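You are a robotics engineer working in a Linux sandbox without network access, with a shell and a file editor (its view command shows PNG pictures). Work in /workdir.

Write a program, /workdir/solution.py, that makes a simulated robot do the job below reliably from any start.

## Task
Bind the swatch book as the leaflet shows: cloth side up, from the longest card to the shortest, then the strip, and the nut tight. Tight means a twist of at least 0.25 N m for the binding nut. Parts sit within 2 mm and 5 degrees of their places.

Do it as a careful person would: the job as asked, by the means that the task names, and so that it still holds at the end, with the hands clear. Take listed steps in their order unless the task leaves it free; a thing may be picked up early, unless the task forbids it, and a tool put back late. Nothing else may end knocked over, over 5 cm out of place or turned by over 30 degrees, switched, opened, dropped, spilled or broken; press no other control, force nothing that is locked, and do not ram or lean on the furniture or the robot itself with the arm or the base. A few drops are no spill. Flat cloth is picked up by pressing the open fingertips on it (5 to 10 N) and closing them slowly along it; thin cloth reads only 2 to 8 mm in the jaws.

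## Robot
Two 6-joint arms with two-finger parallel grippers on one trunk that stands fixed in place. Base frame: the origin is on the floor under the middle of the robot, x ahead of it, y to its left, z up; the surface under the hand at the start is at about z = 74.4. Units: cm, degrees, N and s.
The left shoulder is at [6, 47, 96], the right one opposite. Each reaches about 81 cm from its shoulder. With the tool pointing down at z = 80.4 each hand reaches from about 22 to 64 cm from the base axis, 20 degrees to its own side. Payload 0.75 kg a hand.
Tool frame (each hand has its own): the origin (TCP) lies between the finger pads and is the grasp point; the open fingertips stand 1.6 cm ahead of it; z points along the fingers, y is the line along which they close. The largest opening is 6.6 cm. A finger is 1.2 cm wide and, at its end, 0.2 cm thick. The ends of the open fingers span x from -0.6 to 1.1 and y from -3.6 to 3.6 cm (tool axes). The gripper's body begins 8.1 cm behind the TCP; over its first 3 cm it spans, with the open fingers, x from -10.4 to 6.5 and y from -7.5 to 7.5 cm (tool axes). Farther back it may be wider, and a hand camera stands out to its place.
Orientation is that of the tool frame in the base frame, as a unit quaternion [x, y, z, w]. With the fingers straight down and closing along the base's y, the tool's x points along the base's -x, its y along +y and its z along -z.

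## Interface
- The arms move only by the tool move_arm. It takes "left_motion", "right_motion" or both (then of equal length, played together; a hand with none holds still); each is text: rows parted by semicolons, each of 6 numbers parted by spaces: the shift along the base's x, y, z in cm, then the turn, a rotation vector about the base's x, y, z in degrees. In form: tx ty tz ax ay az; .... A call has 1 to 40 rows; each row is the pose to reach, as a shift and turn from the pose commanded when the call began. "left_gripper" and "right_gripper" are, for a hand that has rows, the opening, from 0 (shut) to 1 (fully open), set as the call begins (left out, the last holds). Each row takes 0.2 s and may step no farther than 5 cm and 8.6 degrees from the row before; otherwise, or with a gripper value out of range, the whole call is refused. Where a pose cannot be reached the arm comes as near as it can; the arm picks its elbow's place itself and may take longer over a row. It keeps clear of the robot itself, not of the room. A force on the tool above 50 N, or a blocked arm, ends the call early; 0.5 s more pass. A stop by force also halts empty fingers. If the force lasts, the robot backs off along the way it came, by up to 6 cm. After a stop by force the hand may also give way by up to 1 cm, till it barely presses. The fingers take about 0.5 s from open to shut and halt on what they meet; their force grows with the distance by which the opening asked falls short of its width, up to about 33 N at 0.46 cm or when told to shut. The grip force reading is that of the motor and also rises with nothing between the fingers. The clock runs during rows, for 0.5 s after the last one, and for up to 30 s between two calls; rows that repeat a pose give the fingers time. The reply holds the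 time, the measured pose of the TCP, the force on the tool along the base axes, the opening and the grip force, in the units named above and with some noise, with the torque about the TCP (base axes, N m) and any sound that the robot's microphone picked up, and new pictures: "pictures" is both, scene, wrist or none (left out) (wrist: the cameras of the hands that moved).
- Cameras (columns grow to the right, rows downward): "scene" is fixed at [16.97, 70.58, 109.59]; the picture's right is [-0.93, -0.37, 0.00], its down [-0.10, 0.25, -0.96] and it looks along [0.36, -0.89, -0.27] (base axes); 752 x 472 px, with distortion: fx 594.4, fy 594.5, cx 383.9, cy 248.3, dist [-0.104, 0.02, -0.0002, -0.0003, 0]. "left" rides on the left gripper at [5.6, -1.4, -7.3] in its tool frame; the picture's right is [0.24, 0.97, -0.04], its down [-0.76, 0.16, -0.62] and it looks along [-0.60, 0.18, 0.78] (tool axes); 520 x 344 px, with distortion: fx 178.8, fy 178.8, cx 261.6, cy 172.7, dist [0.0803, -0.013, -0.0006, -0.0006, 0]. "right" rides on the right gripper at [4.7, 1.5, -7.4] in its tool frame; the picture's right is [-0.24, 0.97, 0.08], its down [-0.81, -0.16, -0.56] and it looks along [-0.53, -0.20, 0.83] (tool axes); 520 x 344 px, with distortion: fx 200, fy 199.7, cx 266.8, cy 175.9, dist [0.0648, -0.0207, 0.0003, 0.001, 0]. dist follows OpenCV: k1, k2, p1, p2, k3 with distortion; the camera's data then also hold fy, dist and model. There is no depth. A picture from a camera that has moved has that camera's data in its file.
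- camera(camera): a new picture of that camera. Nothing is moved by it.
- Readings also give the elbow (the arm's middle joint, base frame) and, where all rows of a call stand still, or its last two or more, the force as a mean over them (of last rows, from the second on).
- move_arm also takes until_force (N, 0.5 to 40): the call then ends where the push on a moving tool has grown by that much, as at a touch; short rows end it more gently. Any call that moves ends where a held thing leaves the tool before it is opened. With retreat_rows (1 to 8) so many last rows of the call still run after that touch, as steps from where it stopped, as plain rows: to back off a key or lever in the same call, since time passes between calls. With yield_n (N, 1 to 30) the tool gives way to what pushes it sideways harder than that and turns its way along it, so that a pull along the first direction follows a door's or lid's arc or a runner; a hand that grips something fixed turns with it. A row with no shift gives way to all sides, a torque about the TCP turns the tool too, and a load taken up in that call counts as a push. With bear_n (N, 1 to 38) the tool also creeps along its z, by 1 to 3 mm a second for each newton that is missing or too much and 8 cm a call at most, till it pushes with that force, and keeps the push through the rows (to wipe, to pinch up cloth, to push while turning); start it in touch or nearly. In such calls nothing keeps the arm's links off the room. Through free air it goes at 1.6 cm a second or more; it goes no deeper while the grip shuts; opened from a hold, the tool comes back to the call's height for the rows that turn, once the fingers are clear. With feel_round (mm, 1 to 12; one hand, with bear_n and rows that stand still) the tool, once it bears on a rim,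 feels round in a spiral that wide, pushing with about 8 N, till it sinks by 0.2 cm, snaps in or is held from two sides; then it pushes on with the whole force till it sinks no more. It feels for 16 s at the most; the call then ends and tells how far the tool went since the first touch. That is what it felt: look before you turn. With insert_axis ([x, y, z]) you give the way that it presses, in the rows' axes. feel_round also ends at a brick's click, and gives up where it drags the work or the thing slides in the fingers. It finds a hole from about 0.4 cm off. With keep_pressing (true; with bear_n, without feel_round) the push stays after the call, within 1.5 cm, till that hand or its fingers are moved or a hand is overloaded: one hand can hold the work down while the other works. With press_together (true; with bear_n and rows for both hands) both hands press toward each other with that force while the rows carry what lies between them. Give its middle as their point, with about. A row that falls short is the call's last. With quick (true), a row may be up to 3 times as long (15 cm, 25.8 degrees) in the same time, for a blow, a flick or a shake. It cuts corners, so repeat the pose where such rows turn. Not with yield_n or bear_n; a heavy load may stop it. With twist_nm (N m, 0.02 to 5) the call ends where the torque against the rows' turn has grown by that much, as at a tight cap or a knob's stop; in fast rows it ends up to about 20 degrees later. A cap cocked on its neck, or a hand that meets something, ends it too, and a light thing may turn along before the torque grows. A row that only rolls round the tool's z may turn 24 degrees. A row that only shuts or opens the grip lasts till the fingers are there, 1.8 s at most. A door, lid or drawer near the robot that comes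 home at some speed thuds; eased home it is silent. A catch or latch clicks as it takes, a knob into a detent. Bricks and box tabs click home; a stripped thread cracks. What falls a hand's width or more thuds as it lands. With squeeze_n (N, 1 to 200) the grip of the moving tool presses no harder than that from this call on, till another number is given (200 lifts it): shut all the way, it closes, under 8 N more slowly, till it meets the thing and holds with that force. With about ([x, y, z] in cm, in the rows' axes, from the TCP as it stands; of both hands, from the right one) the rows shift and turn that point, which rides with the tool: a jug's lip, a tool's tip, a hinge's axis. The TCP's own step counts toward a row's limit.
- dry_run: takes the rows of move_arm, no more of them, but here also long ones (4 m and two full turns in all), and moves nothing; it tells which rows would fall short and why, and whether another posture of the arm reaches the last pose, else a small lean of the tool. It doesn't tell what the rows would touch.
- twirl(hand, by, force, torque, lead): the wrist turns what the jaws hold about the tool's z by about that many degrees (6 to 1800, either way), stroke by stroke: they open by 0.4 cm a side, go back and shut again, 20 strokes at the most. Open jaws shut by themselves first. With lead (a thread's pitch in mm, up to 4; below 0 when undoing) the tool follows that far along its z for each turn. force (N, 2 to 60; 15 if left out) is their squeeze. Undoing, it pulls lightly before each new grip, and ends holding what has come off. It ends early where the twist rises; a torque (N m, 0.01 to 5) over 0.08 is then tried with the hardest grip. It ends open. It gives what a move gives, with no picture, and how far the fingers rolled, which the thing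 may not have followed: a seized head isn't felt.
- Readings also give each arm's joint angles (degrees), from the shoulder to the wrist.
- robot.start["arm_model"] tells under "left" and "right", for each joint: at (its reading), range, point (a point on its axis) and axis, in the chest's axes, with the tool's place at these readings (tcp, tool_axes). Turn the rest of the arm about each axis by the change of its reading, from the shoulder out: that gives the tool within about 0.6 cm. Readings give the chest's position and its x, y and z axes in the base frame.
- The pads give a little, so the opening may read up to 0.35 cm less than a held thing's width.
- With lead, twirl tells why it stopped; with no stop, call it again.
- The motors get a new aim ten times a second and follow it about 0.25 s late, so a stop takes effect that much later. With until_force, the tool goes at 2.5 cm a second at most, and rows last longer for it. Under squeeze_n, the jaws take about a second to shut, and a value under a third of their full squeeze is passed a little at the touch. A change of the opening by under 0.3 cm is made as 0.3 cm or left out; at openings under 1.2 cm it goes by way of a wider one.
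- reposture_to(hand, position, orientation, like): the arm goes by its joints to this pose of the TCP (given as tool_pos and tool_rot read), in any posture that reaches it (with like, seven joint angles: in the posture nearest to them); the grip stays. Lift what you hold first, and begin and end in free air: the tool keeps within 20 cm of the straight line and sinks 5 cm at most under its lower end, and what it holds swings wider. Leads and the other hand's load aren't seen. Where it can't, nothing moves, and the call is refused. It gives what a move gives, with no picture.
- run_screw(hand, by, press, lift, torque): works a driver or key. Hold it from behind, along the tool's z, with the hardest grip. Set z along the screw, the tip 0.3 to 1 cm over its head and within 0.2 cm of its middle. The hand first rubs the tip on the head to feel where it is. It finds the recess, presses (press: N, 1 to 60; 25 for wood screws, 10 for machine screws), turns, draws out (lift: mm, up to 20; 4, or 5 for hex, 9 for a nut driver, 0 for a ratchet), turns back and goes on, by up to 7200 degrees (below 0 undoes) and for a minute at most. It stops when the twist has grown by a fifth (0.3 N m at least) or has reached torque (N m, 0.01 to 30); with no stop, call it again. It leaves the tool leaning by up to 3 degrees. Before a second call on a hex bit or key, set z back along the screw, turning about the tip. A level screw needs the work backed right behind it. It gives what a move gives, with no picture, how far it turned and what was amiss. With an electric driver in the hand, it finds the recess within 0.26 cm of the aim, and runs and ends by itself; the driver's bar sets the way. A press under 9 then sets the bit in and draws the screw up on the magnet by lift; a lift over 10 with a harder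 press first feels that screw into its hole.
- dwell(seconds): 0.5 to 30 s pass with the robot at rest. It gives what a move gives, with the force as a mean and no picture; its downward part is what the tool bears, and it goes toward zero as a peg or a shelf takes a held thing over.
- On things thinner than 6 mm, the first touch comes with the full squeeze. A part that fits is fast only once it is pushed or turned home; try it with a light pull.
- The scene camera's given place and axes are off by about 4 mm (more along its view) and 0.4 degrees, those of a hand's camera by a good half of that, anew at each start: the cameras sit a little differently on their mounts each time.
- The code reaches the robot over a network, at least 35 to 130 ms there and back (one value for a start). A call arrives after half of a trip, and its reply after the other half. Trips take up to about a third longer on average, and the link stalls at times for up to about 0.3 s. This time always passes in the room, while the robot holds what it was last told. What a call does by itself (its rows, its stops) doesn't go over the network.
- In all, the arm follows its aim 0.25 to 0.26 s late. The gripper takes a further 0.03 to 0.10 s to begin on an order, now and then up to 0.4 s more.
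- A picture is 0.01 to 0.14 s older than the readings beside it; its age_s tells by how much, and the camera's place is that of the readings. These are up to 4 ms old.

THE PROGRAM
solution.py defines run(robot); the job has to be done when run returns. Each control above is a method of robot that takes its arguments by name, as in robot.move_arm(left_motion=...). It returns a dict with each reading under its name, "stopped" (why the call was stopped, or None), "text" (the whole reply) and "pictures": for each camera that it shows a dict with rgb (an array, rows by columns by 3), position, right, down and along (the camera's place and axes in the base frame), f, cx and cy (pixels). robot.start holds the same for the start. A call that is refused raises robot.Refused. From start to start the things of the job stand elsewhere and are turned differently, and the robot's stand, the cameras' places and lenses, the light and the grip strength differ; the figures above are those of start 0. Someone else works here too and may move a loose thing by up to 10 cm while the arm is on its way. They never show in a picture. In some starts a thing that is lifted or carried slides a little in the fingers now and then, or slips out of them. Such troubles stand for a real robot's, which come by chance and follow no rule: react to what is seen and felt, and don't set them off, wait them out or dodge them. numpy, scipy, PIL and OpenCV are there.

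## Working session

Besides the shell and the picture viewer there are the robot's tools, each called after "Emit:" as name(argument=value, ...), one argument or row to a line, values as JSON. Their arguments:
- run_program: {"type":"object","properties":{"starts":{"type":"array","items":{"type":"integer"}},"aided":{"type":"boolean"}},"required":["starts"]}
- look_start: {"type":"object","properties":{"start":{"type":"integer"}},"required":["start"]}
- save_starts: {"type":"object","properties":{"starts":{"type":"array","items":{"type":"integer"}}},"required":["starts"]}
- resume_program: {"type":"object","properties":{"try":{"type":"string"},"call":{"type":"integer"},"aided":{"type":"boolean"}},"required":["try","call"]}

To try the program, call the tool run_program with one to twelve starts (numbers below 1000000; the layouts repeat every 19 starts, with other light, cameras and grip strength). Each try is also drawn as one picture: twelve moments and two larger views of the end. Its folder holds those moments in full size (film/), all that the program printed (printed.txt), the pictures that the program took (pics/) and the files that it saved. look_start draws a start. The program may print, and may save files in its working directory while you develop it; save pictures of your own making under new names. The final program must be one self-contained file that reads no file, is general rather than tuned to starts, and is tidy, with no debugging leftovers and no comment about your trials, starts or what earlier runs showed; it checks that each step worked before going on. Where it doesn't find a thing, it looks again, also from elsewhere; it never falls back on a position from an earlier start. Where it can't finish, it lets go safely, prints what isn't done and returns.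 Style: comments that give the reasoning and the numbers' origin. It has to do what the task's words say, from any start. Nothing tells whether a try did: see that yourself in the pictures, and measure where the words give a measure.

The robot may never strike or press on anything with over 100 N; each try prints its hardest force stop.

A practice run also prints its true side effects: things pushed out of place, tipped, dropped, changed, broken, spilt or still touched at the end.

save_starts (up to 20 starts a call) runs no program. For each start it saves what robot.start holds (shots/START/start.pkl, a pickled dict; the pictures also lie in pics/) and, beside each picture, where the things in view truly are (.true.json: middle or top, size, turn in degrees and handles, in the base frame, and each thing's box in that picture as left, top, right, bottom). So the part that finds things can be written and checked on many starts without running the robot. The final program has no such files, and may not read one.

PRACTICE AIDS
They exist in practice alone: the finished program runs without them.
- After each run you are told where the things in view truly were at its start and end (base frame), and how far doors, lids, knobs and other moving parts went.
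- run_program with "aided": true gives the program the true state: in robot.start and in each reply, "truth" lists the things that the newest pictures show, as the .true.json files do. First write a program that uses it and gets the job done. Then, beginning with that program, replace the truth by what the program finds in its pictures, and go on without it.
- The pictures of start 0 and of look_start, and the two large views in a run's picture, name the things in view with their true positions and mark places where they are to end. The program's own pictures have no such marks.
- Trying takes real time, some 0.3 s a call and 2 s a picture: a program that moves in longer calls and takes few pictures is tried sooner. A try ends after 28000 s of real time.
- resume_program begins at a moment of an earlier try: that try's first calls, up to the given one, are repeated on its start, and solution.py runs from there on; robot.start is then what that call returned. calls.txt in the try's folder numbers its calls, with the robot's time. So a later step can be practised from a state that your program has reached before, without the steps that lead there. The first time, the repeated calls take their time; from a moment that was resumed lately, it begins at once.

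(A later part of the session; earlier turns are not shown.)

```bash
cd /workdir && cat src/p3.py src/p4.py
```

```text
# Corners of one finger with its knuckle, from its inner face outward (tool axes).
FINGER = np.array([[.6, 0, 1.6], [.6, .3, 1.6], [-.6, 0, 1.6], [-.6, .3, 1.6], [1.1, 2.2, -2.2], [1.3, 3.6, -3],
                   [1.3, 4.2, -4.3], [1.3, 3.5, -5.5], [-1.3, 4.2, -4.3], [-1.3, 3.5, -5.5], [1.3, 0, -6],
                   [-1.6, 0, -6], [-1.6, 0, -7.5], [1, 0, -7.5], [0, 3, -7.5]])


class View:
    """A hand camera's picture, placed by the arm's calibration as it stands."""

    def __init__(self, arm, picture):
        self.arm, self.q, self.rgb = arm, arm.q, picture['rgb']
        self.focal = np.array([picture['f'], picture['fy']])
        self.centre = np.array([picture['cx'], picture['cy']])
        self.dist = np.array(picture['dist'], float)
        self.smooth = cv2.GaussianBlur(self.rgb.astype(np.float32), (0, 0), .7) * arm.balance
        self.free = np.pad(np.ones(np.subtract(self.rgb.shape[:2], 6), np.uint8), 3)
        self.place()
        for side in (-1, 1):
            self.hide(apply(self.tool, (FINGER + [0, arm.width / 2, 0]) * [1, side, 1]), 5)

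    def placed(self):
        tool = self.arm.true_pose(self.q)
        return tool, tool @ at(*self.arm.errors[6:9]) @ self.arm.mount

    def place(self):
        self.tool, self.camera = self.placed()
        self.eye = self.camera[:3, 3]

    def hide(self, corners, margin):
        """Rule out what lies behind a convex body."""
        points = np.concatenate([s * corners[:, None] + (1 - s) * corners for s in (0, .2, .35, .5)]).reshape(-1, 3)
        ahead = (points - self.eye) @ self.camera[:3, 2] > .3
        if ahead.any():
            hull = cv2.convexHull(self.project(points[ahead]).round().astype(np.int32))
            cv2.fillConvexPoly(self.free, hull, 0)
            cv2.polylines(self.free, [hull], True, 0, 2 * margin)

    def project(self, points):
        local = (points - self.eye) @ self.camera[:3, :3]
        x = local[..., :2] / np.maximum(local[..., 2:], .05)
        r2 = np.minimum((x * x).sum(-1, keepdims=True), 3.)
        k = self.dist
        skew = 2 * k[2:4] * x[..., :1] * x[..., 1:] + k[3:1:-1] * (r2 + 2 * x * x)
        return (x * (1 + k[0] * r2 + k[1] * r2 ** 2) + np.clip(skew, -.05, .05)) * self.focal + self.centre

    def sees(self, points):
        pixel = np.clip(self.project(points), 0, np.subtract(self.free.shape[::-1], 1)).round().astype(int)
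        return (self.free[pixel[..., 1], pixel[..., 0]] > 0) & (unit(points - self.eye) @ self.camera[:3, 2] > .53)

    def rays(self, pixels):
        """Directions of pixels in the camera's own axes."""
        K = np.array([[self.focal[0], 0, self.centre[0]], [0, self.focal[1], self.centre[1]], [0, 0, 1]])
        x = cv2.undistortPointsIter(np.array(pixels, float).reshape(-1, 1, 2), K, self.dist, None, None, (3, 30, 1e-6))
        return unit(np.c_[x[:, 0], np.ones(len(x))])

    def colours(self, points):
        pixels = self.project(points).astype(np.float32)
        found = cv2.remap(self.smooth, pixels.reshape(len(pixels), -1, 2), None, cv2.INTER_LINEAR,
                          borderMode=cv2.BORDER_REPLICATE)
        return found.reshape(points.shape)

    def from_above(self, z, slant=2.2):
        """The picture drawn onto the level z: colours, where they are valid, and their places."""
        span = (self.eye[2] - z) * np.sqrt(slant ** 2 - 1)
        low = np.maximum(np.floor(self.eye[:2] - span), MAP_LOW)
        high = np.minimum(np.ceil(self.eye[:2] + span), MAP_HIGH)
        points = grid(low, high, z, MAP_RES)
        valid = self.sees(points) & (norm(points[..., :2] - self.eye[:2]) < span)
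        return self.colours(points), valid, points


MAP_LOW, MAP_HIGH, MAP_RES = np.array([8, -65]), np.array([88, 65]), 8


def grid(low, high, z, res):
    x, y = np.meshgrid(np.arange(low[0], high[0], 1 / res), np.arange(low[1], high[1], 1 / res), indexing='ij')
    return np.dstack([x, y, np.full_like(x, z)])


def match_views(views, z):
    """Features seen twice, as rows (view, view, ray, ray). Drawn from above, all views look alike."""
    sift, features, rows = cv2.SIFT_create(contrastThreshold=.015), [], []
    for index, view in enumerate(views):
        image, valid, points = view.from_above(z, 2.6)
        keys, marks = sift.detectAndCompute(cv2.cvtColor(image, cv2.COLOR_RGB2GRAY).astype(np.uint8),
                                            cv2.erode(valid.astype(np.uint8), np.ones((7, 7))))
        if len(keys) > 1:
            places = points[0, 0] + np.array([(k.pt[1], k.pt[0], 0) for k in keys]) / MAP_RES
            features.append((index, places, view.rays(view.project(places)), marks,
                             np.array([k.angle * DEG for k in keys]), np.array([k.size for k in keys])))
    for n, (i, places, rays, marks, angles, sizes) in enumerate(features):
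        for j, places2, rays2, marks2, angles2, _ in features[:n]:
            gap = np.sqrt(np.abs((marks ** 2).sum(1)[:, None] + (marks2 ** 2).sum(1) - 2 * marks @ marks2.T))
            gap[(norm(places[:, None] - places2) > 8) | (np.abs(wrap(angles[:, None] - angles2)) > 30 * DEG)] = 999
            best, ranked = gap.argmin(1), np.sort(gap, 1)
            clear = (ranked[:, 0] < 220) & (ranked[:, 0] < .75 * ranked[:, 1]) & (sizes < 16)
            rows += [(i, j, *rays[k], *rays2[best[k]]) for k in np.nonzero(clear)[0]]
    return np.array(rows)


def calibrate(arms, views, matches):
    """Find the arms' errors that make the rays of matched features meet. Returns the points where they do."""
    i, j = matches[:, :2].T.astype(int)
    readings = np.array([v.arm.forward(v.q)[:3, 3] for v in views])
    spread, first = np.tile(ERROR_SPREAD, len(arms)), np.concatenate([arm.errors for arm in arms])

    def rays(errors):
        for arm, values in zip(arms, errors.reshape(len(arms), -1)):
            arm.errors = values.copy()
        for view in views:
            view.place()
        T = np.array([v.camera for v in views])
        return (np.einsum('nij,nj->ni', T[i, :3, :3], matches[:, 2:5]), T[i, :3, 3],
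                np.einsum('nij,nj->ni', T[j, :3, :3], matches[:, 5:8]), T[j, :3, 3] - T[i, :3, 3])

    def misses(x, soft):
        a, _, b, base = rays(first + x * spread)
        pixels = 190 * (np.cross(a, b) * base).sum(1) / np.sqrt(norm(np.cross(a, base)) ** 2
                                                                 + norm(np.cross(b, base)) ** 2 + .1)
        # On the whole the tool is where it is read, within some millimetres.
        off = np.array([v.tool[:3, 3] for v in views]) - readings
        return np.r_[np.sign(pixels) * np.sqrt(np.log1p((pixels / soft) ** 2)), x, off.ravel() / 1.]

    x = np.zeros(len(spread))
    for soft in (8, 2, .7):
        x = least_squares(misses, x, args=(soft,), max_nfev=12).x
    a, eye, b, base = rays(first + x * spread)
    across = np.cross(a, b)
    meet = (norm(across) > .15) & (np.abs((unit(across) * base).sum(1)) < .25)
    depth = (np.cross(base, b) * across).sum(1) / (norm(across) ** 2 + 1e-9)
    return (eye + a * depth[:, None])[meet]


ERROR_SPREAD = np.r_[np.array([1, 1, 1, 3, 2, 3]) * DEG, .03, .03, .03, .3, .3, .3]


# An edge point is a row: place (3), direction (3), outward normal (3) and the mix of colour
# channels that gets brighter along the normal (3); all zero stands for any change of colour.
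WHITER, BRIGHTER, ANY = np.array([0, .5, .5]), np.ones(3) / 3, np.zeros(3)


def line(a, b, normal, mix, step=.25):
    a, b = np.array(a, float), np.array(b, float)
    count = max(3, int(norm(b - a) / step))
    return np.c_[np.linspace(a, b, count + 2)[1:-1], np.tile(np.r_[unit(b - a), normal, mix], (count, 1))]


def circle(centre, radius, mix, count=12):
    angles = np.arange(count) * 2 * np.pi / count
    out = np.c_[np.cos(angles), np.sin(angles), 0 * angles]
    return np.c_[centre + radius * out, np.cross([0, 0, 1], out), out, np.tile(mix, (count, 1))]


def rectangle(back, front, half, mix):
    return np.r_[line([front, -half, 0], [front, half, 0], [1, 0, 0], mix),
                 line([back, -half, 0], [back, half, 0], [-1, 0, 0], mix),
                 line([back, half, 0], [front, half, 0], [0, 1, 0], mix),
                 line([back, -half, 0], [front, -half, 0], [0, -1, 0], mix)]


def facing(edges, eye):
    return ((eye - edges[:, :3]) * edges[:, 6:9]).sum(1) > 0


def silhouette(edges, eye, depth):
    """Where a side face is in view, the outline runs along its lower edge."""
    edges[facing(edges, eye), 2] -= depth
    return edges


def find_edges(view, T, edges, radius):
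    """Search across each edge. Gives places, pixels per cm of their shift, misses in pixels and weights."""
    places = apply(T, edges[:, :3])
    seen = view.sees(places)
    edges, places = edges[seen], places[seen]
    if not seen.any():
        return places, places, places[:, 0], places[:, 0]
    pixels = view.project(places)
    slope = np.stack([(view.project(places + .01 * e) - pixels) / .01 for e in np.eye(3)], 1)
    along = unit(np.einsum('ni,nij->nj', edges[:, 3:6] @ T[:3, :3].T, slope))
    across = along[:, ::-1] * [1, -1]
    across *= np.sign(np.einsum('ni,nij,nj->n', edges[:, 6:9] @ T[:3, :3].T, slope, across))[:, None]
    steps = np.arange(-radius - 1, radius + 1.01, .5)
    probes = pixels[:, None] + steps[:, None] * across[:, None]
    profile = sum(cv2.remap(view.smooth, (probes + s * along[:, None]).astype(np.float32), None, cv2.INTER_CUBIC,
                            borderMode=cv2.BORDER_REPLICATE) for s in (-.7, .7)) / 2
    change, mix = profile[:, 2:] - profile[:, :-2], edges[:, None, 9:]
    rise = np.where(mix.any(2), (change * mix).sum(2), norm(change) / np.sqrt(3))
    peak = (rise[:, 1:-1] >= rise[:, 2:]) & (rise[:, 1:-1] > rise[:, :-2])
    merit = np.sqrt(np.maximum(peak * rise[:, 1:-1], 0)) * np.exp(-.5 * (steps[2:-2] / radius) ** 2)
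    k, n = merit.argmax(1), np.arange(len(places))
    before, top, after = rise[n, k], rise[n, k + 1], rise[n, k + 2]
    miss = steps[k + 2] + np.clip(.25 * (before - after) / np.minimum(before - 2 * top + after, -1e-6), -.5, .5)
    weight = np.clip((top * peak[n, k] - 1.5) / 6, 0, 1)
    return places, np.einsum('nij,nj->ni', slope, across), miss, weight


def fit(T, model, views, spread, radii=(6, 4, 3, 2, 2), anchor=None):
    """Move a body's pose till its edges lie on the pictures' edges.

    `spread` tells how far it may plausibly shift (3), turn (3) and grow (1), in the axes of `anchor`.
    Returns the pose, the growth, and the share and number of the visible edge points that were found.
    """
    anchor = level(T) if anchor is None else anchor
    start, x, prior = inv(anchor) @ T, np.zeros(7), 1 / np.square(spread)
    for radius in radii:
        rows, misses, weights = [], [], []
        for view in views:
            edges = model(apply(inv(T), view.eye))
            edges[:, :3] *= 1 + x[6]
            places, slope, miss, weight = find_edges(view, T, edges, radius)
            local = slope @ anchor[:3, :3]
            rows.append(np.c_[local, np.cross(apply(inv(anchor), places) - x[:3], local),
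                              ((places - T[:3, 3]) * slope).sum(1)])
            misses.append(miss)
            weights.append(weight)
        A, miss, weight = np.concatenate(rows), np.concatenate(misses), np.concatenate(weights)
        step = np.zeros(7)
        for soft in (radius, radius / 2, radius / 4):
            w = weight / (1 + ((miss - A @ step) / soft) ** 2) / radius
            step = np.linalg.solve(A.T @ (A * w[:, None]) + np.diag(prior), A.T @ (miss * w) - prior * x)
        x += step
        T = anchor @ pose(x[:3], x[3:6]) @ start
    found = (weight * (np.abs(miss - A @ step) < 1.)).sum()
    return T, x[6], found / max(len(miss), 1), found


class Part:
    """A part of the book. Its frame lies on its top face at the middle hole, with x toward the head."""

    def __init__(self, kind, scale, T, length=None):
        self.kind, self.scale, self.T = kind, scale, T
        self.length = length or {'back': BACK_LENGTH, 'strip': 2 * HEAD, 'nut': 2 * NUT_RADIUS}[kind]
        self.name = 'card %d' % (CARD_LENGTHS.index(length) + 1) if kind == 'card' else kind

    def edges(self, eye):
        eye = eye / self.scale
        if self.kind == 'back':
            edges = [silhouette(rectangle(BACK_HEAD - BACK_LENGTH, BACK_HEAD, BACK_HALF, BRIGHTER), eye, THICK['back'])]
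        elif self.kind == 'nut':
            edges = [silhouette(circle([0, 0, -.1], NUT_RADIUS, ANY, 36), eye, .88), circle([0, 0, -.1], .33, BRIGHTER)]
        elif self.kind == 'strip':
            edges = [silhouette(rectangle(-HEAD, HEAD, HALF, ANY), eye, THICK['strip'])]
            edges += [circle([0, y, 0], r, BRIGHTER) for y, r in HOLES]
        else:
            tail, half = HEAD - self.length, HALF - RIM
            edges = [rectangle(tail, HEAD, HALF, -WHITER), line([CLOTH, -half, 0], [CLOTH, half, 0], [1, 0, 0], WHITER)]
            # In the hand's shadow the white head may be darker than what lies behind it.
            edges[0][edges[0][:, 0] > CLOTH, 9:] = ANY
            edges += [line([tail + .5, s * half, 0], [CLOTH, s * half, 0], [0, s, 0], WHITER) for s in (1, -1)]
            edges += [circle([0, y, 0], r, WHITER) for y, r in HOLES]
        edges = np.concatenate(edges)
        edges[:, :3] *= self.scale
        return edges

    @property
    def thick(self):
        return THICK[self.kind] * self.scale

    @property
    def half(self):
        return {'back': BACK_HALF, 'nut': NUT_RADIUS}.get(self.kind, HALF) * self.scale

    @property
    def head(self):
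        return {'back': BACK_HEAD, 'nut': NUT_RADIUS}.get(self.kind, HEAD) * self.scale

    @property
    def tail(self):
        return self.head - self.length * self.scale

    def corners(self, T=None):
        box = [[x, y, z] for x in (self.head, self.tail) for y in (self.half, -self.half) for z in (0, -self.thick)]
        return apply(self.T if T is None else T, box)


HEAD, HALF, RIM, CLOTH = 1.3, 2.8, .15, -1.35
HOLES = ((0, .33), (1.9, .23), (-1.9, .23))
BACK_HEAD, BACK_LENGTH, BACK_HALF = 1.9, 18.4, 3.4
NUT_RADIUS = 1.22
POST_HEIGHT, PIN_HEIGHT = 3.8, 2.6
THICK = {'back': .4, 'card': .3, 'strip': .8, 'nut': 1.4}
CARD_LENGTHS = (16.5, 14.5, 12.5, 10.5, 8.5, 6.5)


def find_fingers(arm, views):
    """Find how the camera truly sits in the hand: in the mean of many pictures only the open fingers stay sharp."""
    outline = (([.79, 3.31, 1.58], [-.2, 3.32, 1.58], [0, -1, 0]), ([-.2, 3.32, 1.58], [-.47, 3.32, 0], [0, -1, 0]),
               ([.79, 3.31, 1.58], [1, 3.9, .6], [1, 0, 1]))
    edges = np.concatenate([line(a * m, b * m, n * m, BRIGHTER, .15)
                            for m in np.array([[1, 1, 1], [1, -1, 1]]) for a, b, n in outline])
    mean = copy.copy(views[0])
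    mean.smooth, mean.free = np.mean([v.smooth for v in views], 0), np.ones_like(mean.free)
    T, _, share, _ = fit(mean.tool, lambda eye: edges.copy(), [mean], [1, 1, 1] + [1e-5] * 4,
                         (14, 10, 6, 4, 2, 2), mean.tool)
    arm.errors[6:9] -= apply(inv(mean.tool), T[:3, 3])
    return share
```

```bash
cd /workdir && cat src/p5.py src/p6.py
```

```text
TABLE_GREY = 170


def balance_colours(arm, views, z):
    """Scale a camera's channels so that the table, which fills most of its view, is a standard grey."""
    points = grid((32, -50), (62, 50), z, .5)
    arm.balance = TABLE_GREY / np.median(np.concatenate([v.colours(points)[v.sees(points)] for v in views]), 0)
    for view in views:
        view.smooth *= arm.balance


def consensus(views, points, measure=View.colours, best=5):
    """The median of a measure over those views that see each point best; zero where none sees it."""
    values = np.array([measure(v, points) for v in views])
    detail = np.array([v.sees(points) * (v.eye[2] - points[..., 2]) / norm(v.eye - points) ** 2 for v in views])
    used = (detail > 0) & (detail >= np.sort(detail, 0)[-best:][0])
    ranked = np.sort(np.where(used[..., None], values, np.inf), 0)
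    middle = np.take_along_axis(ranked, used.sum(0)[None, ..., None] // 2, 0)[0]
    return np.where(np.isfinite(middle), middle, 0)


def brassiness(colours):
    """Near 0.5 for brass, 0 for what is grey, and low for what is red or dark."""
    red, green, blue = np.moveaxis(colours, -1, 0)
    return (np.minimum(red, green) - blue) / (red + 25)


def blur(image, sigma):
    return cv2.GaussianBlur(image.astype(np.float32), (0, 0), sigma)


def shifted(image, offset):
    return np.roll(image, -np.round(offset).astype(int), (0, 1))


def peaks(score, radius, least):
    top = (score >= cv2.dilate(score, np.ones((2 * radius + 1,) * 2))) & (score > least)
    return sorted(zip(*np.nonzero(top)), key=lambda cell: -score[cell])


def nearest_views(views, point, count=6):
    return sorted((v for v in views if v.sees(point)), key=lambda v: norm(v.eye - point))[:count]


def find_back(views, z):
    """The back is a dark rectangle with a brighter table on all four sides and brass posts at one end."""
    points = grid(MAP_LOW, MAP_HIGH, z, 2)
    light = blur(np.log(consensus(views, points).max(-1) + 20), 1)
    rim = rectangle(-BACK_LENGTH / 2, BACK_LENGTH / 2, BACK_HALF, ANY)[::5]
    yaws, scores = np.arange(0, 180, 6) * DEG, []
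    for yaw in yaws:
        inner, outer = (np.array([shifted(light, 2 * p[:2]) for p in apply(at(yaw=yaw), rim[:, :3] + d * rim[:, 6:9])])
                        for d in (-1.2, 1.2))
        scores.append(np.percentile(outer, 20, 0) - np.percentile(inner, 90, 0))
    found = []
    for cell in peaks(np.max(scores, 0), 8, .15)[:4]:
        ends = [at(*points[cell], yaws[np.argmax(scores, 0)[cell]] + turn) @ at(BACK_LENGTH / 2 - BACK_HEAD)
                for turn in (0, np.pi)]
        for T in ends:
            back = Part('back', 1., T)
            for radii in ((14, 10, 6, 4), (3, 2, 2)):
                back.T, growth, share, _ = fit(back.T, back.edges, views, [1, 1, 1, 1e-4, 1e-4, .1, .05], radii)
                back.scale *= 1 + growth
            posts = apply(back.T, [[0, y * back.scale, h] for y, _ in HOLES for h in (.5, 1, 1.5, 2)])
            brass = np.mean([brassiness(v.colours(posts)).mean() for v in nearest_views(views, posts[0])] or [0])
            if share > .6:
                found.append((brass, back))
    print('back', [(round(float(b), 2), round(p.scale, 3)) for b, p in found])  #DBG
    return max(found, key=lambda f: f[0])[1] if found else None


def whiteness(colours):
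    return np.log(colours[..., 1:].mean(-1) + 15)


def sightings(view, z, scale):
    """Likely parts in one picture, as (score, kind, pose on the level z).

    A hole is darker than the whole of a ring round it. Cards and strip show three in a row, the nut one in brass.
    """
    image, valid, points = view.from_above(z, 1.9)
    grey = blur(whiteness(image), .1 * MAP_RES)
    ring = circle([0, 0, 0], .62 * MAP_RES, ANY, 16)[:, :2]
    spots = (np.min([shifted(grey, p) for p in ring], 0) - grey) * valid
    wide, yaws, rows = cv2.dilate(spots, np.ones((3, 3))), np.arange(0, 180, 4) * DEG, []
    for yaw in yaws:
        step = at(yaw=yaw)[:2, 1] * HOLES[1][0] * scale * MAP_RES
        rows.append(np.min([spots, shifted(wide, step), shifted(wide, -step)], 0)
                    + .03 * (spots + shifted(spots, step) + shifted(spots, -step)))
    row, turn = np.max(rows, 0), yaws[np.argmax(rows, 0)]
    brass = brassiness(image)
    nut = 2 * spots * np.clip(np.sort([shifted(brass, 1.2 * p) for p in ring], 0)[4], 0, .4)
    return ([(row[c], 'plate', at(*points[c], turn[c])) for c in peaks(row, MAP_RES, .06)]
            + [(nut[c], 'nut', at(*points[c])) for c in peaks(nut, MAP_RES, .2)])


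def along_ray(T, eye, views, holes):
    """Slide a sighting along its ray to where the other views see its holes too."""
    ray = (eye - T[:3, 3]) / (eye[2] - T[2, 3])
    poses = [at(*ray * dz) @ T for dz in np.arange(-2.2, 3.5, .15)]
    probes = np.array([[[x, y + v, 0] for x, v in ((0, 0), (.6, 0), (-.6, 0), (0, .6), (0, -.6))] for y in holes])
    points = np.array([apply(P, probes) for P in poses])
    score = 0
    for view in views:
        grey = whiteness(view.colours(points))
        score = score + (np.clip(grey[..., 1:].min(2) - grey[..., 0], 0, 1) * view.sees(points[..., 0, :])).sum(1)
    return poses[np.argmax(score)]


def length_scores(T, scale, views):
    """For each card length: how sharply the colour changes at its tail, less the changes within its cloth."""
    x = np.arange(CLOTH - .7, HEAD - max(CARD_LENGTHS) - .5, -.1)
    ahead, behind = (np.log(15 + consensus(views, apply(T, [[[u + d, y, 0] for y in np.linspace(-2.2, 2.2, 7)]
                                                             for u in x] * np.array(scale)), best=3))
                     for d in (.2, -.2))
    change = np.median(norm(ahead - behind), 1)
    return np.array([np.log((change[np.abs(x - tail - .15) < .45].max() + .04) / (change[x > tail + 1].max() + .04))
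                     for tail in HEAD - np.array(CARD_LENGTHS)])


def identify(kind, T, eye, scale, views):
    """Make a part of a sighting. Returns it and the share of its edges that were found."""
    part = Part('nut' if kind == 'nut' else 'strip', scale, T)
    part.T = along_ray(T, eye, views, [0] if kind == 'nut' else [y * scale for y, _ in HOLES])
    spread = [.3, .3, .3, .03, .03, .1, 1e-5]
    if kind == 'plate':
        colour = np.median(consensus(views, apply(part.T, [[x, y, 0] for x in (-.7, .7) for y in (-1, 1)])), 0)
        part.colour = colour  #DBG
        if colour[2] > .86 * colour[0] and colour[2] > .5 * TABLE_GREY:
            options = []
            for turn in (0, np.pi):
                card = Part('card', scale, part.T @ at(yaw=turn), min(CARD_LENGTHS))
                T = fit(card.T, card.edges, views, spread, (4, 3, 2))[0]
                options += [(score, length, T) for score, length in zip(length_scores(T, scale, views), CARD_LENGTHS)]
            score, length, T = max(options, key=lambda option: option[0])
            part = Part('card', scale, T, length)
            part.colour, part.scores = colour, np.sort([o[0] for o in options])[::-1][:2]  #DBG
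    part.T, _, share, _ = fit(part.T, part.edges, views, spread, (4, 3, 2, 2))
    return part, share


def find_parts(views, z, scale):
    """All loose parts in these views, as (part, share of its edges found)."""
    found = []
    for _, kind, T, eye in sorted((s + (v.eye,) for v in views for s in sightings(v, z, scale)), key=lambda s: -s[0]):
        ray = unit(T[:3, 3] - eye)
        if all(norm(np.cross(part.T[:3, 3] - eye, ray)) > .6 or share < .5 for part, share in found):
            found.append(identify(kind, T, eye, scale, nearest_views(views, T[:3, 3])))
    return found


class Lost(Failed):
    """A part is not where it was last seen."""


FLIP = pose(turn=(np.pi, 0, 0))
TIP, PAD = 1.6, .3


def grasp(part, back=0., lean=0., turn=0., flat=False):
    """The tool's pose in the part's frame."""
    if part.kind == 'back':
        height, bite = (POST_HEIGHT - .9) * part.scale, .8
    elif part.kind == 'card':
        height, bite = -part.thick / 2, part.thick / 2 if flat else .55
    elif part.kind == 'nut':
        height, bite = -.55 * part.scale, .55
    else:
        height, bite = -part.thick / 2, part.thick / 2 - .1 - .5 * abs(np.sin(lean))
    return at(-back, 0, height, turn) @ pitch(lean) @ FLIP @ at(0 if part.kind == 'nut' else -PAD, 0, bite - TIP)


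class Hands:
    def track(self, part, view, radii=(12, 8, 5, 3, 2, 2)):
        T, _, share, count = fit(part.T, part.edges, [view], [.5, .5, .15, .004, .004, .05, 1e-5], radii)
        print('  track', part.name, six(inv(part.T) @ T), '%.2f %d' % (share, count))  #DBG
        part.T = level(T)

    def in_hand(self, arm, part):
        view = arm.look()
        T, _, share, count = fit(view.tool @ part.held, part.edges, [view], [.3, .1, .2, .02, .1, .03, 1e-5] if part.kind != 'nut' else [.2, .2, .05, .002, .002, 1e-4, 1e-5],
                                 anchor=view.tool @ at(PAD, 0, 1))
        part.T, part.held = T, inv(view.tool) @ T
        print('  hand', six(part.held @ FLIP), '%.2f %d' % (share, count), arm.width)  #DBG
        view.hide(part.corners(), 4)
        return view

    def settle(self, arm, goal, within, tries=6):
        for _ in range(tries):
            arm.move(goal, step=1)
            if np.all(np.abs(apply(inv(goal), arm.tool[:3, 3])) < within):
                return True
        return False

    def pick(self, arm, part, G, flat=False):
        opening = {'back': 1.9, 'nut': 2 * part.half + 1.2}.get(part.kind, OPENING)
        for height in (7, 3, 1.4):
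            arm.move(at(z=height + (part.kind == 'back')) @ part.T @ G, opening=opening)
            view = arm.look()
            self.track(part, view)
        snap(part.name + ' hover', view, [part])  #DBG
        self.settle(arm, part.T @ G, (.2, .08, .12))
        if flat:
            arm.move(at(z=-.25) @ part.T @ G, learn=False)
        print('  err', six(inv(part.T @ G) @ arm.tool), arm.reply[arm.name + '_force'])  #DBG
        arm.grip(0, 6, squeeze_n=20)
        part.held = inv(arm.tool) @ part.T
        arm.move(at(z=7) @ part.T @ G, step=1.5)
        view = self.in_hand(arm, part)
        snap(part.name + ' lifted', view, [part])  #DBG

    def lay(self, arm, part, T, gap):
        arm.move(at(z=7) @ T @ inv(part.held))
        self.in_hand(arm, part)
        arm.move(at(z=1.5) @ T @ inv(part.held))
        arm.move(at(z=gap) @ T @ inv(part.held), step=.5)
        arm.grip(arm.width + 1)
        arm.move(at(z=7) @ arm.tool)
        part.T = T

    def thread(self, arm, part, height):
        back = self.back
        top = POST_HEIGHT * back.scale + part.thick

        def goal(z, x=0):
            return back.T @ at(x, 0, top + z) @ inv(part.held)

        def above():
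            return (inv(back.T) @ arm.tool @ part.held)[2, 3] - top

        for x, z in ((-4, 2.5), (-2, .9)):
            arm.move(goal(z, x))
            view = self.in_hand(arm, part)
            self.track(back, view)
        snap(part.name + ' over', view, [part, back])  #DBG
        for _ in range(10):
            arm.move(goal(.5), learn=False)
            self.track(back, self.in_hand(arm, part))
            self.settle(arm, goal(.25), (.07, .07, .2), 4)
            for depth in (-.5, -.9):
                arm.move(goal(depth), step=.25, learn=False)
                print('  peck', (inv(back.T @ at(z=top)) @ arm.tool @ part.held)[:3, 3], arm.reply[arm.name + '_force'])  #DBG
                if above() > -.12 or above() < -.4:
                    break
            view = self.in_hand(arm, part)
            self.track(back, view)
            if above() < -.35 or part.kind == 'nut':
                break
        snap(part.name + ' on', view, [part, back])  #DBG
        if part.kind == 'nut':
            return
        tips = (inv(part.held) @ at(PAD, 0, TIP))[2, 3]
        end = height + max(part.thick, -tips) + .2 - top
        for z in np.linspace(-.9, end, 3):
            arm.move(goal(z), step=.4, learn=False)
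        print('  down', above() - end)  #DBG
        arm.grip(arm.width + .8)
        arm.move(at(z=6) @ arm.tool, step=1.5)
        view = arm.look()
        self.track(back, view)
        part.T = back.T @ at(z=height + part.thick)
        self.track(part, view)
        snap(part.name + ' done', view, [part, back])  #DBG
```

```bash
cd /workdir; for f in dev/mk.sh dev/dbg.py dev/m.py dev/off.py dev/sv.py dev/two.sh dev/rec.py dev/e16.py dev/a17.py; do echo "=== $f"; cat $f; done
```

```text
=== dev/mk.sh
cd /workdir; cat src/p*.py dev/dbg.py "$@" dev/rec.py > solution.py
=== dev/dbg.py
np.set_printoptions(precision=2, suppress=True, linewidth=200)
_N=[0]
def snap(tag,view,parts=(),S=2):
    im=cv2.resize(view.rgb,None,fx=S,fy=S,interpolation=cv2.INTER_CUBIC)
    for p in parts:
        X=apply(p.T,p.edges(apply(inv(p.T),view.eye))[:,:3]); uv=view.project(X)
        for u,ok in zip(((uv+.5)*S).astype(int),view.sees(X)):
            if 0<=u[0]<im.shape[1] and 0<=u[1]<im.shape[0]: im[u[1],u[0]]=(0,255,0) if ok else (255,0,255)
    _N[0]+=1; cv2.putText(im,'%d %s'%(_N[0],tag),(5,im.shape[0]-10),0,.9,(255,255,0),2); cv2.imwrite('d%03d.jpg'%_N[0],im[...,::-1],[1,93])
def six(T): return np.r_[T[:3,3],rotvec(T)/DEG]
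def truth_parts(T):
    out={}; LEN=dict(green=16.5,cream=14.5,red=12.5,grey=10.5,purple=8.5,black=6.5)
    s=[t['size'][1]/18.4 for t in T if t['name']=='swatch book back'][0]
    for t in T:
        k=t['name'].split()[0]; c=t['centre']; M=at(*c,(t['yaw']+90)*DEG)
        if t['name']=='swatch book back': out['back']=Part('back',s,M@at(s*7.3,0,-1.7*s),18.4)
        elif k in LEN and 'swatch' in t['name']: out[k]=Part('card',s,M@at(s*(LEN[k]/2-1.3),0,.15),LEN[k])
        elif t['name']=='binding strip': out['strip']=Part('strip',s,M@at(0,0,.4*s),2.6)
        elif t['name']=='binding nut': out['nut']=Part('nut',s,M@at(0,0,.7*s),2.5)
    return out
def tell(robot,*names):
    for n,kw,r in robot.log[::-1]:
        if r.get('truth'):
            print('   truth',[(t['name'][:11],t['centre'],t['yaw'],t['tilt']) for t in r['truth'] if any(k in t['name'] for k in names)]); return
=== dev/m.py
import sys,glob,cv2
from mont import mont
d=glob.glob(f'/workdir/runs/{sys.argv[1]}*')[0]; N=sys.argv[2:]
ims=[cv2.imread(f'{d}/d{int(n):03d}.jpg')[...,::-1] for n in N]
k=1 if len(N)==1 else .75 if len(N)<=4 else .5
mont([cv2.resize(i,None,fx=k,fy=k,interpolation=cv2.INTER_AREA) for i in ims],'/workdir/v/a.png',1 if k==1 else 2 if k==.75 else 3)
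=== dev/off.py
import pickle,glob,sys,time
sys.path.insert(0,'/workdir/dev')
from mont import mont
for _f in sorted(glob.glob('/workdir/src/p*.py')): exec(compile(open(_f).read(),_f,'exec'))
np.set_printoptions(precision=2, suppress=True, linewidth=200)
class Fake:
    def __init__(s,st): s.start=st
def loadrun(d):
    L=pickle.load(open(glob.glob(f'/workdir/runs/{d}*/log.pkl')[0],'rb')); r=Fake(L[0][2]); A=[Arm(r,n) for n in ('right','left')]; V=[]
    for k,(n,kw,rep) in enumerate(L):
        for a in A:
            if a.name+'_tool_pos' in rep: a.read(rep)
            if a.name in rep.get('pictures',{}): v=View(a,rep['pictures'][a.name]); v.truth=rep.get('truth'); v.call=k; v.width=a.width; V.append(v)
    return L,A,V
=== dev/sv.py
from off import *
import os
from lay import layout
exec(open('/workdir/dev/dbg.py').read())
def load(k):
    L,A,V=loadrun('02?_start%d'%(k+38)); f='/workdir/v/cal_%d.pkl'%k
    if not os.path.exists(f):
        sh=[find_fingers(a,[v for v in V if v.arm is a]) for a in A]; P=calibrate(A,V,match_views(V,76))
        pickle.dump(([a.errors for a in A],P,sh),open(f,'wb'))
    E,P,sh=pickle.load(open(f,'rb'))
    for a,e in zip(A,E): a.errors=e
    for v in V: v.place()
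    T={}
    for n,kw,r in L:
        for t in r.get('truth',[]): T[t['name'],tuple(t['centre'])]=t
    load.things=list(T.values()); load.sh=sh
    return A,V,truth_parts(load.things),P
if __name__=='__main__':
    ims=[]
    for k in range(19):
        t0=time.time(); A,V,T,P=load(k); tz=T['back'].T[2,3]-T['back'].thick
        E=np.array([fit(p.T,p.edges,V,[1,1,.5,.01,.01,.1,.03])[0][:3,3]-p.T[:3,3] for p in T.values()])
        print(k,len(P),'%.2f'%(np.median(P[:,2])-tz),np.array(load.sh),E.mean(0),E.std(0),'%.1fs'%(time.time()-t0))
        g=grid(MAP_LOW,MAP_HIGH,tz+E[:,2].mean(),3)
        C=np.array([np.where(v.sees(g)[...,None],v.colours(g),np.nan) for v in V]); ims.append(np.nan_to_num(np.nanmedian(C,0)).astype(np.uint8)[::-1,::-1])
    mont(ims,'/workdir/v/a.png',4)
=== dev/two.sh
export OMP_NUM_THREADS=1; cd /workdir/dev; python $1 0 > /tmp/o0 2>&1 & python $1 1 > /tmp/o1 2>&1; wait; cat /tmp/o0 /tmp/o1
=== dev/rec.py
# ---- dev recorder (not part of the final program)
import pickle as _pk
class Rec:
    def __init__(s, robot):
        s._r = robot; s.log = [('start', {}, robot.start)]; s.start = robot.start; s.Refused = robot.Refused
    def __getattr__(s, name):
        f = getattr(s._r, name)
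        def g(**kw):
            r = f(**kw)
            s.log.append((name, kw, r))
            return r
        return g
    def save(s):
        with open('log.pkl', 'wb') as fh: _pk.dump(s.log, fh)
_run0 = run
def run(robot):
    rec = Rec(robot)
    globals()['REC'] = rec
    try:
        _run0(rec)
    except Exception:
        import traceback; print(traceback.format_exc())
    finally:
        rec.save()
=== dev/e16.py
SURVEY=((26,36,96,0,0),(40,38,96,0,0),(49,26,96,0,12),(46,10,95,-15,15),(36,0,94,0,0),(24,10,94,0,0),(38,14,88,60,15),(36,18,88,-80,-15),(40,20,89,-160,0))
def run(robot):
    A=[Arm(robot,n) for n in ('right','left')]
    park=lambda a:at(24,34*a.side,96)@DOWN
    for a in A: a.reposture(park(a))
    for a in A:
        for x,y,z,yaw,lean in SURVEY:
            a.move(at(x,y*a.side,z,yaw*a.side*DEG)@pitch(-lean*DEG)@DOWN); a.look()
        a.move(park(a))
=== dev/a17.py
from sv import *
for k in range(int(sys.argv[1]),19,2):
    A,V,T,P=load(k); z=np.median(P[:,2]); t0=time.time()
    for a in A: balance_colours(a,[v for v in V if v.arm is a],z-2)
    F=find_parts(V,z,T['back'].scale); out=[]; used=set()
    for n,t in T.items():
        if n=='back': continue
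        m=[(i,p,s) for i,(p,s) in enumerate(F) if p.name==t.name and norm(p.T[:3,3]-t.T[:3,3])<.8 and (p.kind!='card' or p.T[:3,0]@t.T[:3,0]>.99)]
        used|={i for i,_,_ in m}
        if not m: out.append(n+' MISSING'); continue
        i,p,s=max(m,key=lambda m:m[2]); out.append('%s %.2f t%d'%(n[:3],s,tilt_of(p.T)/DEG)+(' %.1f/%.1f'%tuple(p.scores) if p.kind=='card' else '')+(' %d,%.2f'%(p.colour[2],p.colour[2]/p.colour[0]) if n in('strip','cream') else ''))
    print(k,'; '.join(out),'%.0fs'%(time.time()-t0)); print('      false',len(F)-len(used),[(p.name,round(float(s),2),p.T[:2,3].round().tolist()) for i,(p,s) in enumerate(F) if i not in used and s>.42])
```

```bash
cd /workdir && for f in dev/e10.py dev/e14.py dev/lay.py dev/mont.py; do echo "=== $f"; cat $f; done; ls runs | tail -5; ls v | head -40
```

```text
=== dev/e10.py
FLIP=pose(turn=(np.pi,0,0))
SURVEY=((26,36,96,0,0),(40,38,96,0,0),(49,26,96,0,12),(46,10,95,-15,15),(36,0,94,0,0),(24,10,94,0,0),(38,14,88,60,15),(36,18,88,-80,-15),(40,20,89,-160,0))
def run(robot):
    A=[Arm(robot,n) for n in ('right','left')]; V=[View(a,robot.start['pictures'][a.name]) for a in A]
    park=lambda a:at(24,34*a.side,96)@DOWN
    for a in A: a.reposture(park(a))
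    for a in A:
        for x,y,z,yaw,lean in SURVEY:
            a.move(at(x,y*a.side,z,yaw*a.side*DEG)@pitch(-lean*DEG)@DOWN); V.append(a.look())
        a.move(park(a)); print(find_fingers(a,[v for v in V if v.arm is a]))
    P=calibrate(A,V,match_views(V,76)); print(len(P),np.median(P[:,2]),*[np.r_[a.errors[:6]/DEG,a.errors[6:]] for a in A])
    parts=truth_parts(robot.start['truth']); back=parts['back']; s=back.scale
    for p in parts.values():
        T,g,sh,n=fit(p.T,p.edges,V,[1,1,.5,.01,.01,.1,.03]); print(p.name,six(inv(p.T)@T),'%.3f %.2f %d'%(g,sh,n)); p.T=level(T)
    J=Hands(); J.back=back; height=0; table=back.T[2,3]-back.thick
    a=A[0]; J.pick(a,back,grasp(back)); tell(robot,'back'); J.lay(a,back,at(33.5,0,table+back.thick,np.pi),.1); a.look(); tell(robot,'back'); a.move(park(a))
    for k in ('green','cream','red','grey','purple','black','strip','nut'):
        p=parts[k]; a=A[int(p.T[1,3]>0)]; print(k)
        if k=='strip' and p.T[0,0]>0: p.T=p.T@at(yaw=np.pi)
        if k=='nut': p.T=at(*p.T[:3,3],np.pi)
        J.pick(a,p,grasp(p,.3*(p.kind=='card'),{"purple":20,"strip":20}.get(k,0)*DEG)); tell(robot,k)
        if k in ("black",):
            for i in range(2):
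                J.lay(a,p,at(43,35,table+p.thick,np.pi),.6 if i==0 else .2)
                J.pick(a,p,grasp(p,.3,flat=True),True); tell(robot,k)
        J.thread(a,p,height); height+=p.thick; tell(robot,k,'back')
        if k!='nut': a.move(park(a))
    for i in range(3):
        r=robot.twirl(hand=a.name,by=720,lead=1,torque=.35); print([l for l in r['text'].split('\n') if not l.startswith(('left','chest'))]); a.read(r); a.aim=a.forward(a.q+a.sag(a.q)); snap('twirl',a.look()); tell(robot,'nut','back')
    a.move(at(z=8)@a.tool)
=== dev/e14.py
def run(robot):
    A=restore(robot); a,b=A
    park=lambda a:at(24,34*a.side,96)@DOWN
    b.reposture(park(b)); a.aim=a.forward(a.q+a.sag(a.q))
    parts=truth_parts(robot.start['truth']); back=parts['back']; s=back.scale; nut=parts['nut']
    J=Hands(); J.back=back
    a.grip(3.6); a.move(at(z=6)@a.tool); a.reposture(a.reading); tell(robot,'nut','back')
    v=a.look(); J.track(back,v); nut.T=at(*nut.T[:3,3],yaw_of(back.T)+222*DEG); J.track(nut,v); snap('on',v,[back,nut])
    H=back.T@at(-15*s,-2*s,.3,90*DEG)@pitch(-30*DEG)@FLIP@at(-PAD,0,-TIP)
    b.move(at(z=8)@H,opening=0); b.move(at(z=1)@H)
    for z in (.4,0,-.3,-.6): b.move(at(z=z)@H,learn=False); print(z,b.tool[:3,3]-H[:3,3],b.reply['left_force'])
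    G=nut.T@grasp(nut); print(a.joints_for(G)/DEG)
    a.move(at(z=4)@G); v=a.look(); J.track(back,v); J.track(nut,v); snap('nut',v,[back,nut]); G=nut.T@grasp(nut); a.move(at(z=1.5)@G); J.settle(a,G,(.1,.1,.1)); print(six(inv(G)@a.tool),len(robot.log)); scene(robot,'a')
    tq=lambda:np.array(a.reply['right_wrist_torque'])@a.reading[:3,2]
    def roll(by,rate,**kw):
        n=int(abs(by)/rate)+1; q=a.q[5]; ok=a.send([a.aim@at(yaw=by*DEG*i/n) for i in range(1,n+1)],**kw)
        print('  roll %d: %.1f lag %.1f tq %.2f w %.2f f %.1f'%(by,(a.q[5]-q)/DEG,(a.inverse(a.aim)[5]-a.q[5])/DEG,tq(),a.width,a.reply['right_finger_force']),a.tool[:3,3],a.reply['stopped'],[l for l in a.reply['text'].split('\n') if 'sound' in l or 'hear' in l]); return ok
    for i in range(24):
        a.grip(0,5,squeeze_n=10); ok=roll(110,8,twist_nm=.15); v=a.look(); tell(robot,'nut','back')
        if i%4==0 or not ok: snap('stroke',v,[back,nut])
        if not ok: break
        a.grip(3.4,2); roll(-110,20)
    scene(robot,'b'); print('calls',len(robot.log))
    a.grip(0,5,squeeze_n=200)
    for i in range(14): roll(2,1)
    a.look(); tell(robot,'nut','back')
    a.grip(3.6); a.move(at(z=6)@a.tool); b.move(at(z=6)@b.tool)
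=== dev/lay.py
import json,glob,pickle,numpy as np
def layout(s):
    T={}
    for f in sorted(glob.glob(f'/workdir/shots/{s}/pics/*.true.json')):
        d=json.load(open(f))
        d=d if isinstance(d,list) else d.get('things',d)
        for t in d:
            k=t['name']
            if k=='card rest': k+=' L' if t['centre'][1]>0 else ' R'
            T[k]=t
    return T
if __name__=='__main__':
    import cv2
    from mont import mont
    ims=[]
    col=dict(green=(0,140,80),cream=(220,200,150),red=(200,0,40),grey=(110,110,120),purple=(150,120,220),black=(0,0,0),swatch=(60,60,60),card=(240,215,180))
    r=4.2
    for s in range(19):
        T=layout(s); im=np.full((int(58*r),int(90*r),3),255,np.uint8)
        px=lambda P:np.round(np.c_[(42-P[:,1])*r,(73-P[:,0])*r]*16).astype(np.int32)
        for k in sorted(T,key=lambda k:T[k]['foot_top_z'][0]-9*('rest' in k)):
            t=T[k]; a=np.radians(t['yaw']); R=np.array([[np.cos(a),-np.sin(a)],[np.sin(a),np.cos(a)]]); w,l=t['size'][:2]
            P=np.array([[-1,-1],[1,-1],[1,1],[-1,1]])*[w/2,l/2]@R.T+t['centre'][:2]
            c=col.get(k.split()[0],(220,220,255)); c=(130,70,20) if 'strip' in k else (230,180,0) if 'nut' in k else c
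            cv2.fillConvexPoly(im,px(P),c,cv2.LINE_AA,4)
            if 'swatch' in k:
                P=np.array([[-w/2,l/2],[w/2,l/2],[w/2,l/2-2.6],[-w/2,l/2-2.6]])@R.T+t['centre'][:2]
                cv2.fillConvexPoly(im,px(P),(0,200,255),cv2.LINE_AA,4)
        for sg in (1,-1): cv2.circle(im,tuple(int(v) for v in px(np.array([[6,47*sg]]))[0]),int(60*r*16),(255,0,0),1,cv2.LINE_AA,4)
        cv2.putText(im,str(s),(3,15),0,.5,(0,0,0)); im[:,0]=0; im[0]=0; ims.append(im)
    mont(ims,'/workdir/v/a.png',4)
=== dev/mont.py
import sys, glob
from PIL import Image, ImageDraw
def mont(files, out, cols=3, scale=1.0):
    ims=[Image.open(f).convert('RGB') if isinstance(f,str) else Image.fromarray(f) for f in files]
    ims=[i.resize((int(i.width*scale),int(i.height*scale)),Image.LANCZOS) for i in ims]
    w=max(i.width for i in ims);h=max(i.height for i in ims)
    W=Image.new('RGB',(w*cols,h*((len(ims)+cols-1)//cols)))
    for k,i in enumerate(ims):
        if isinstance(files[k],str): ImageDraw.Draw(i).text((3,i.height-14),files[k].split('/')[-1],fill=(255,255,0))
        W.paste(i,((k%cols)*w,(k//cols)*h))
    W.save(out)
if __name__=='__main__':
    mont(sys.argv[4:],sys.argv[1],int(sys.argv[2]),float(sys.argv[3]))
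022_start52
022_start53
022_start54
022_start55
022_start56
a.png
b.png
cal_0.pkl
cal_1.pkl
cal_10.pkl
cal_11.pkl
cal_12.pkl
cal_13.pkl
cal_14.pkl
cal_15.pkl
cal_16.pkl
cal_17.pkl
cal_18.pkl
cal_2.pkl
cal_3.pkl
cal_4.pkl
cal_5.pkl
cal_6.pkl
cal_7.pkl
cal_8.pkl
cal_9.pkl
sc0.png
sc1.png
sc2.png
```

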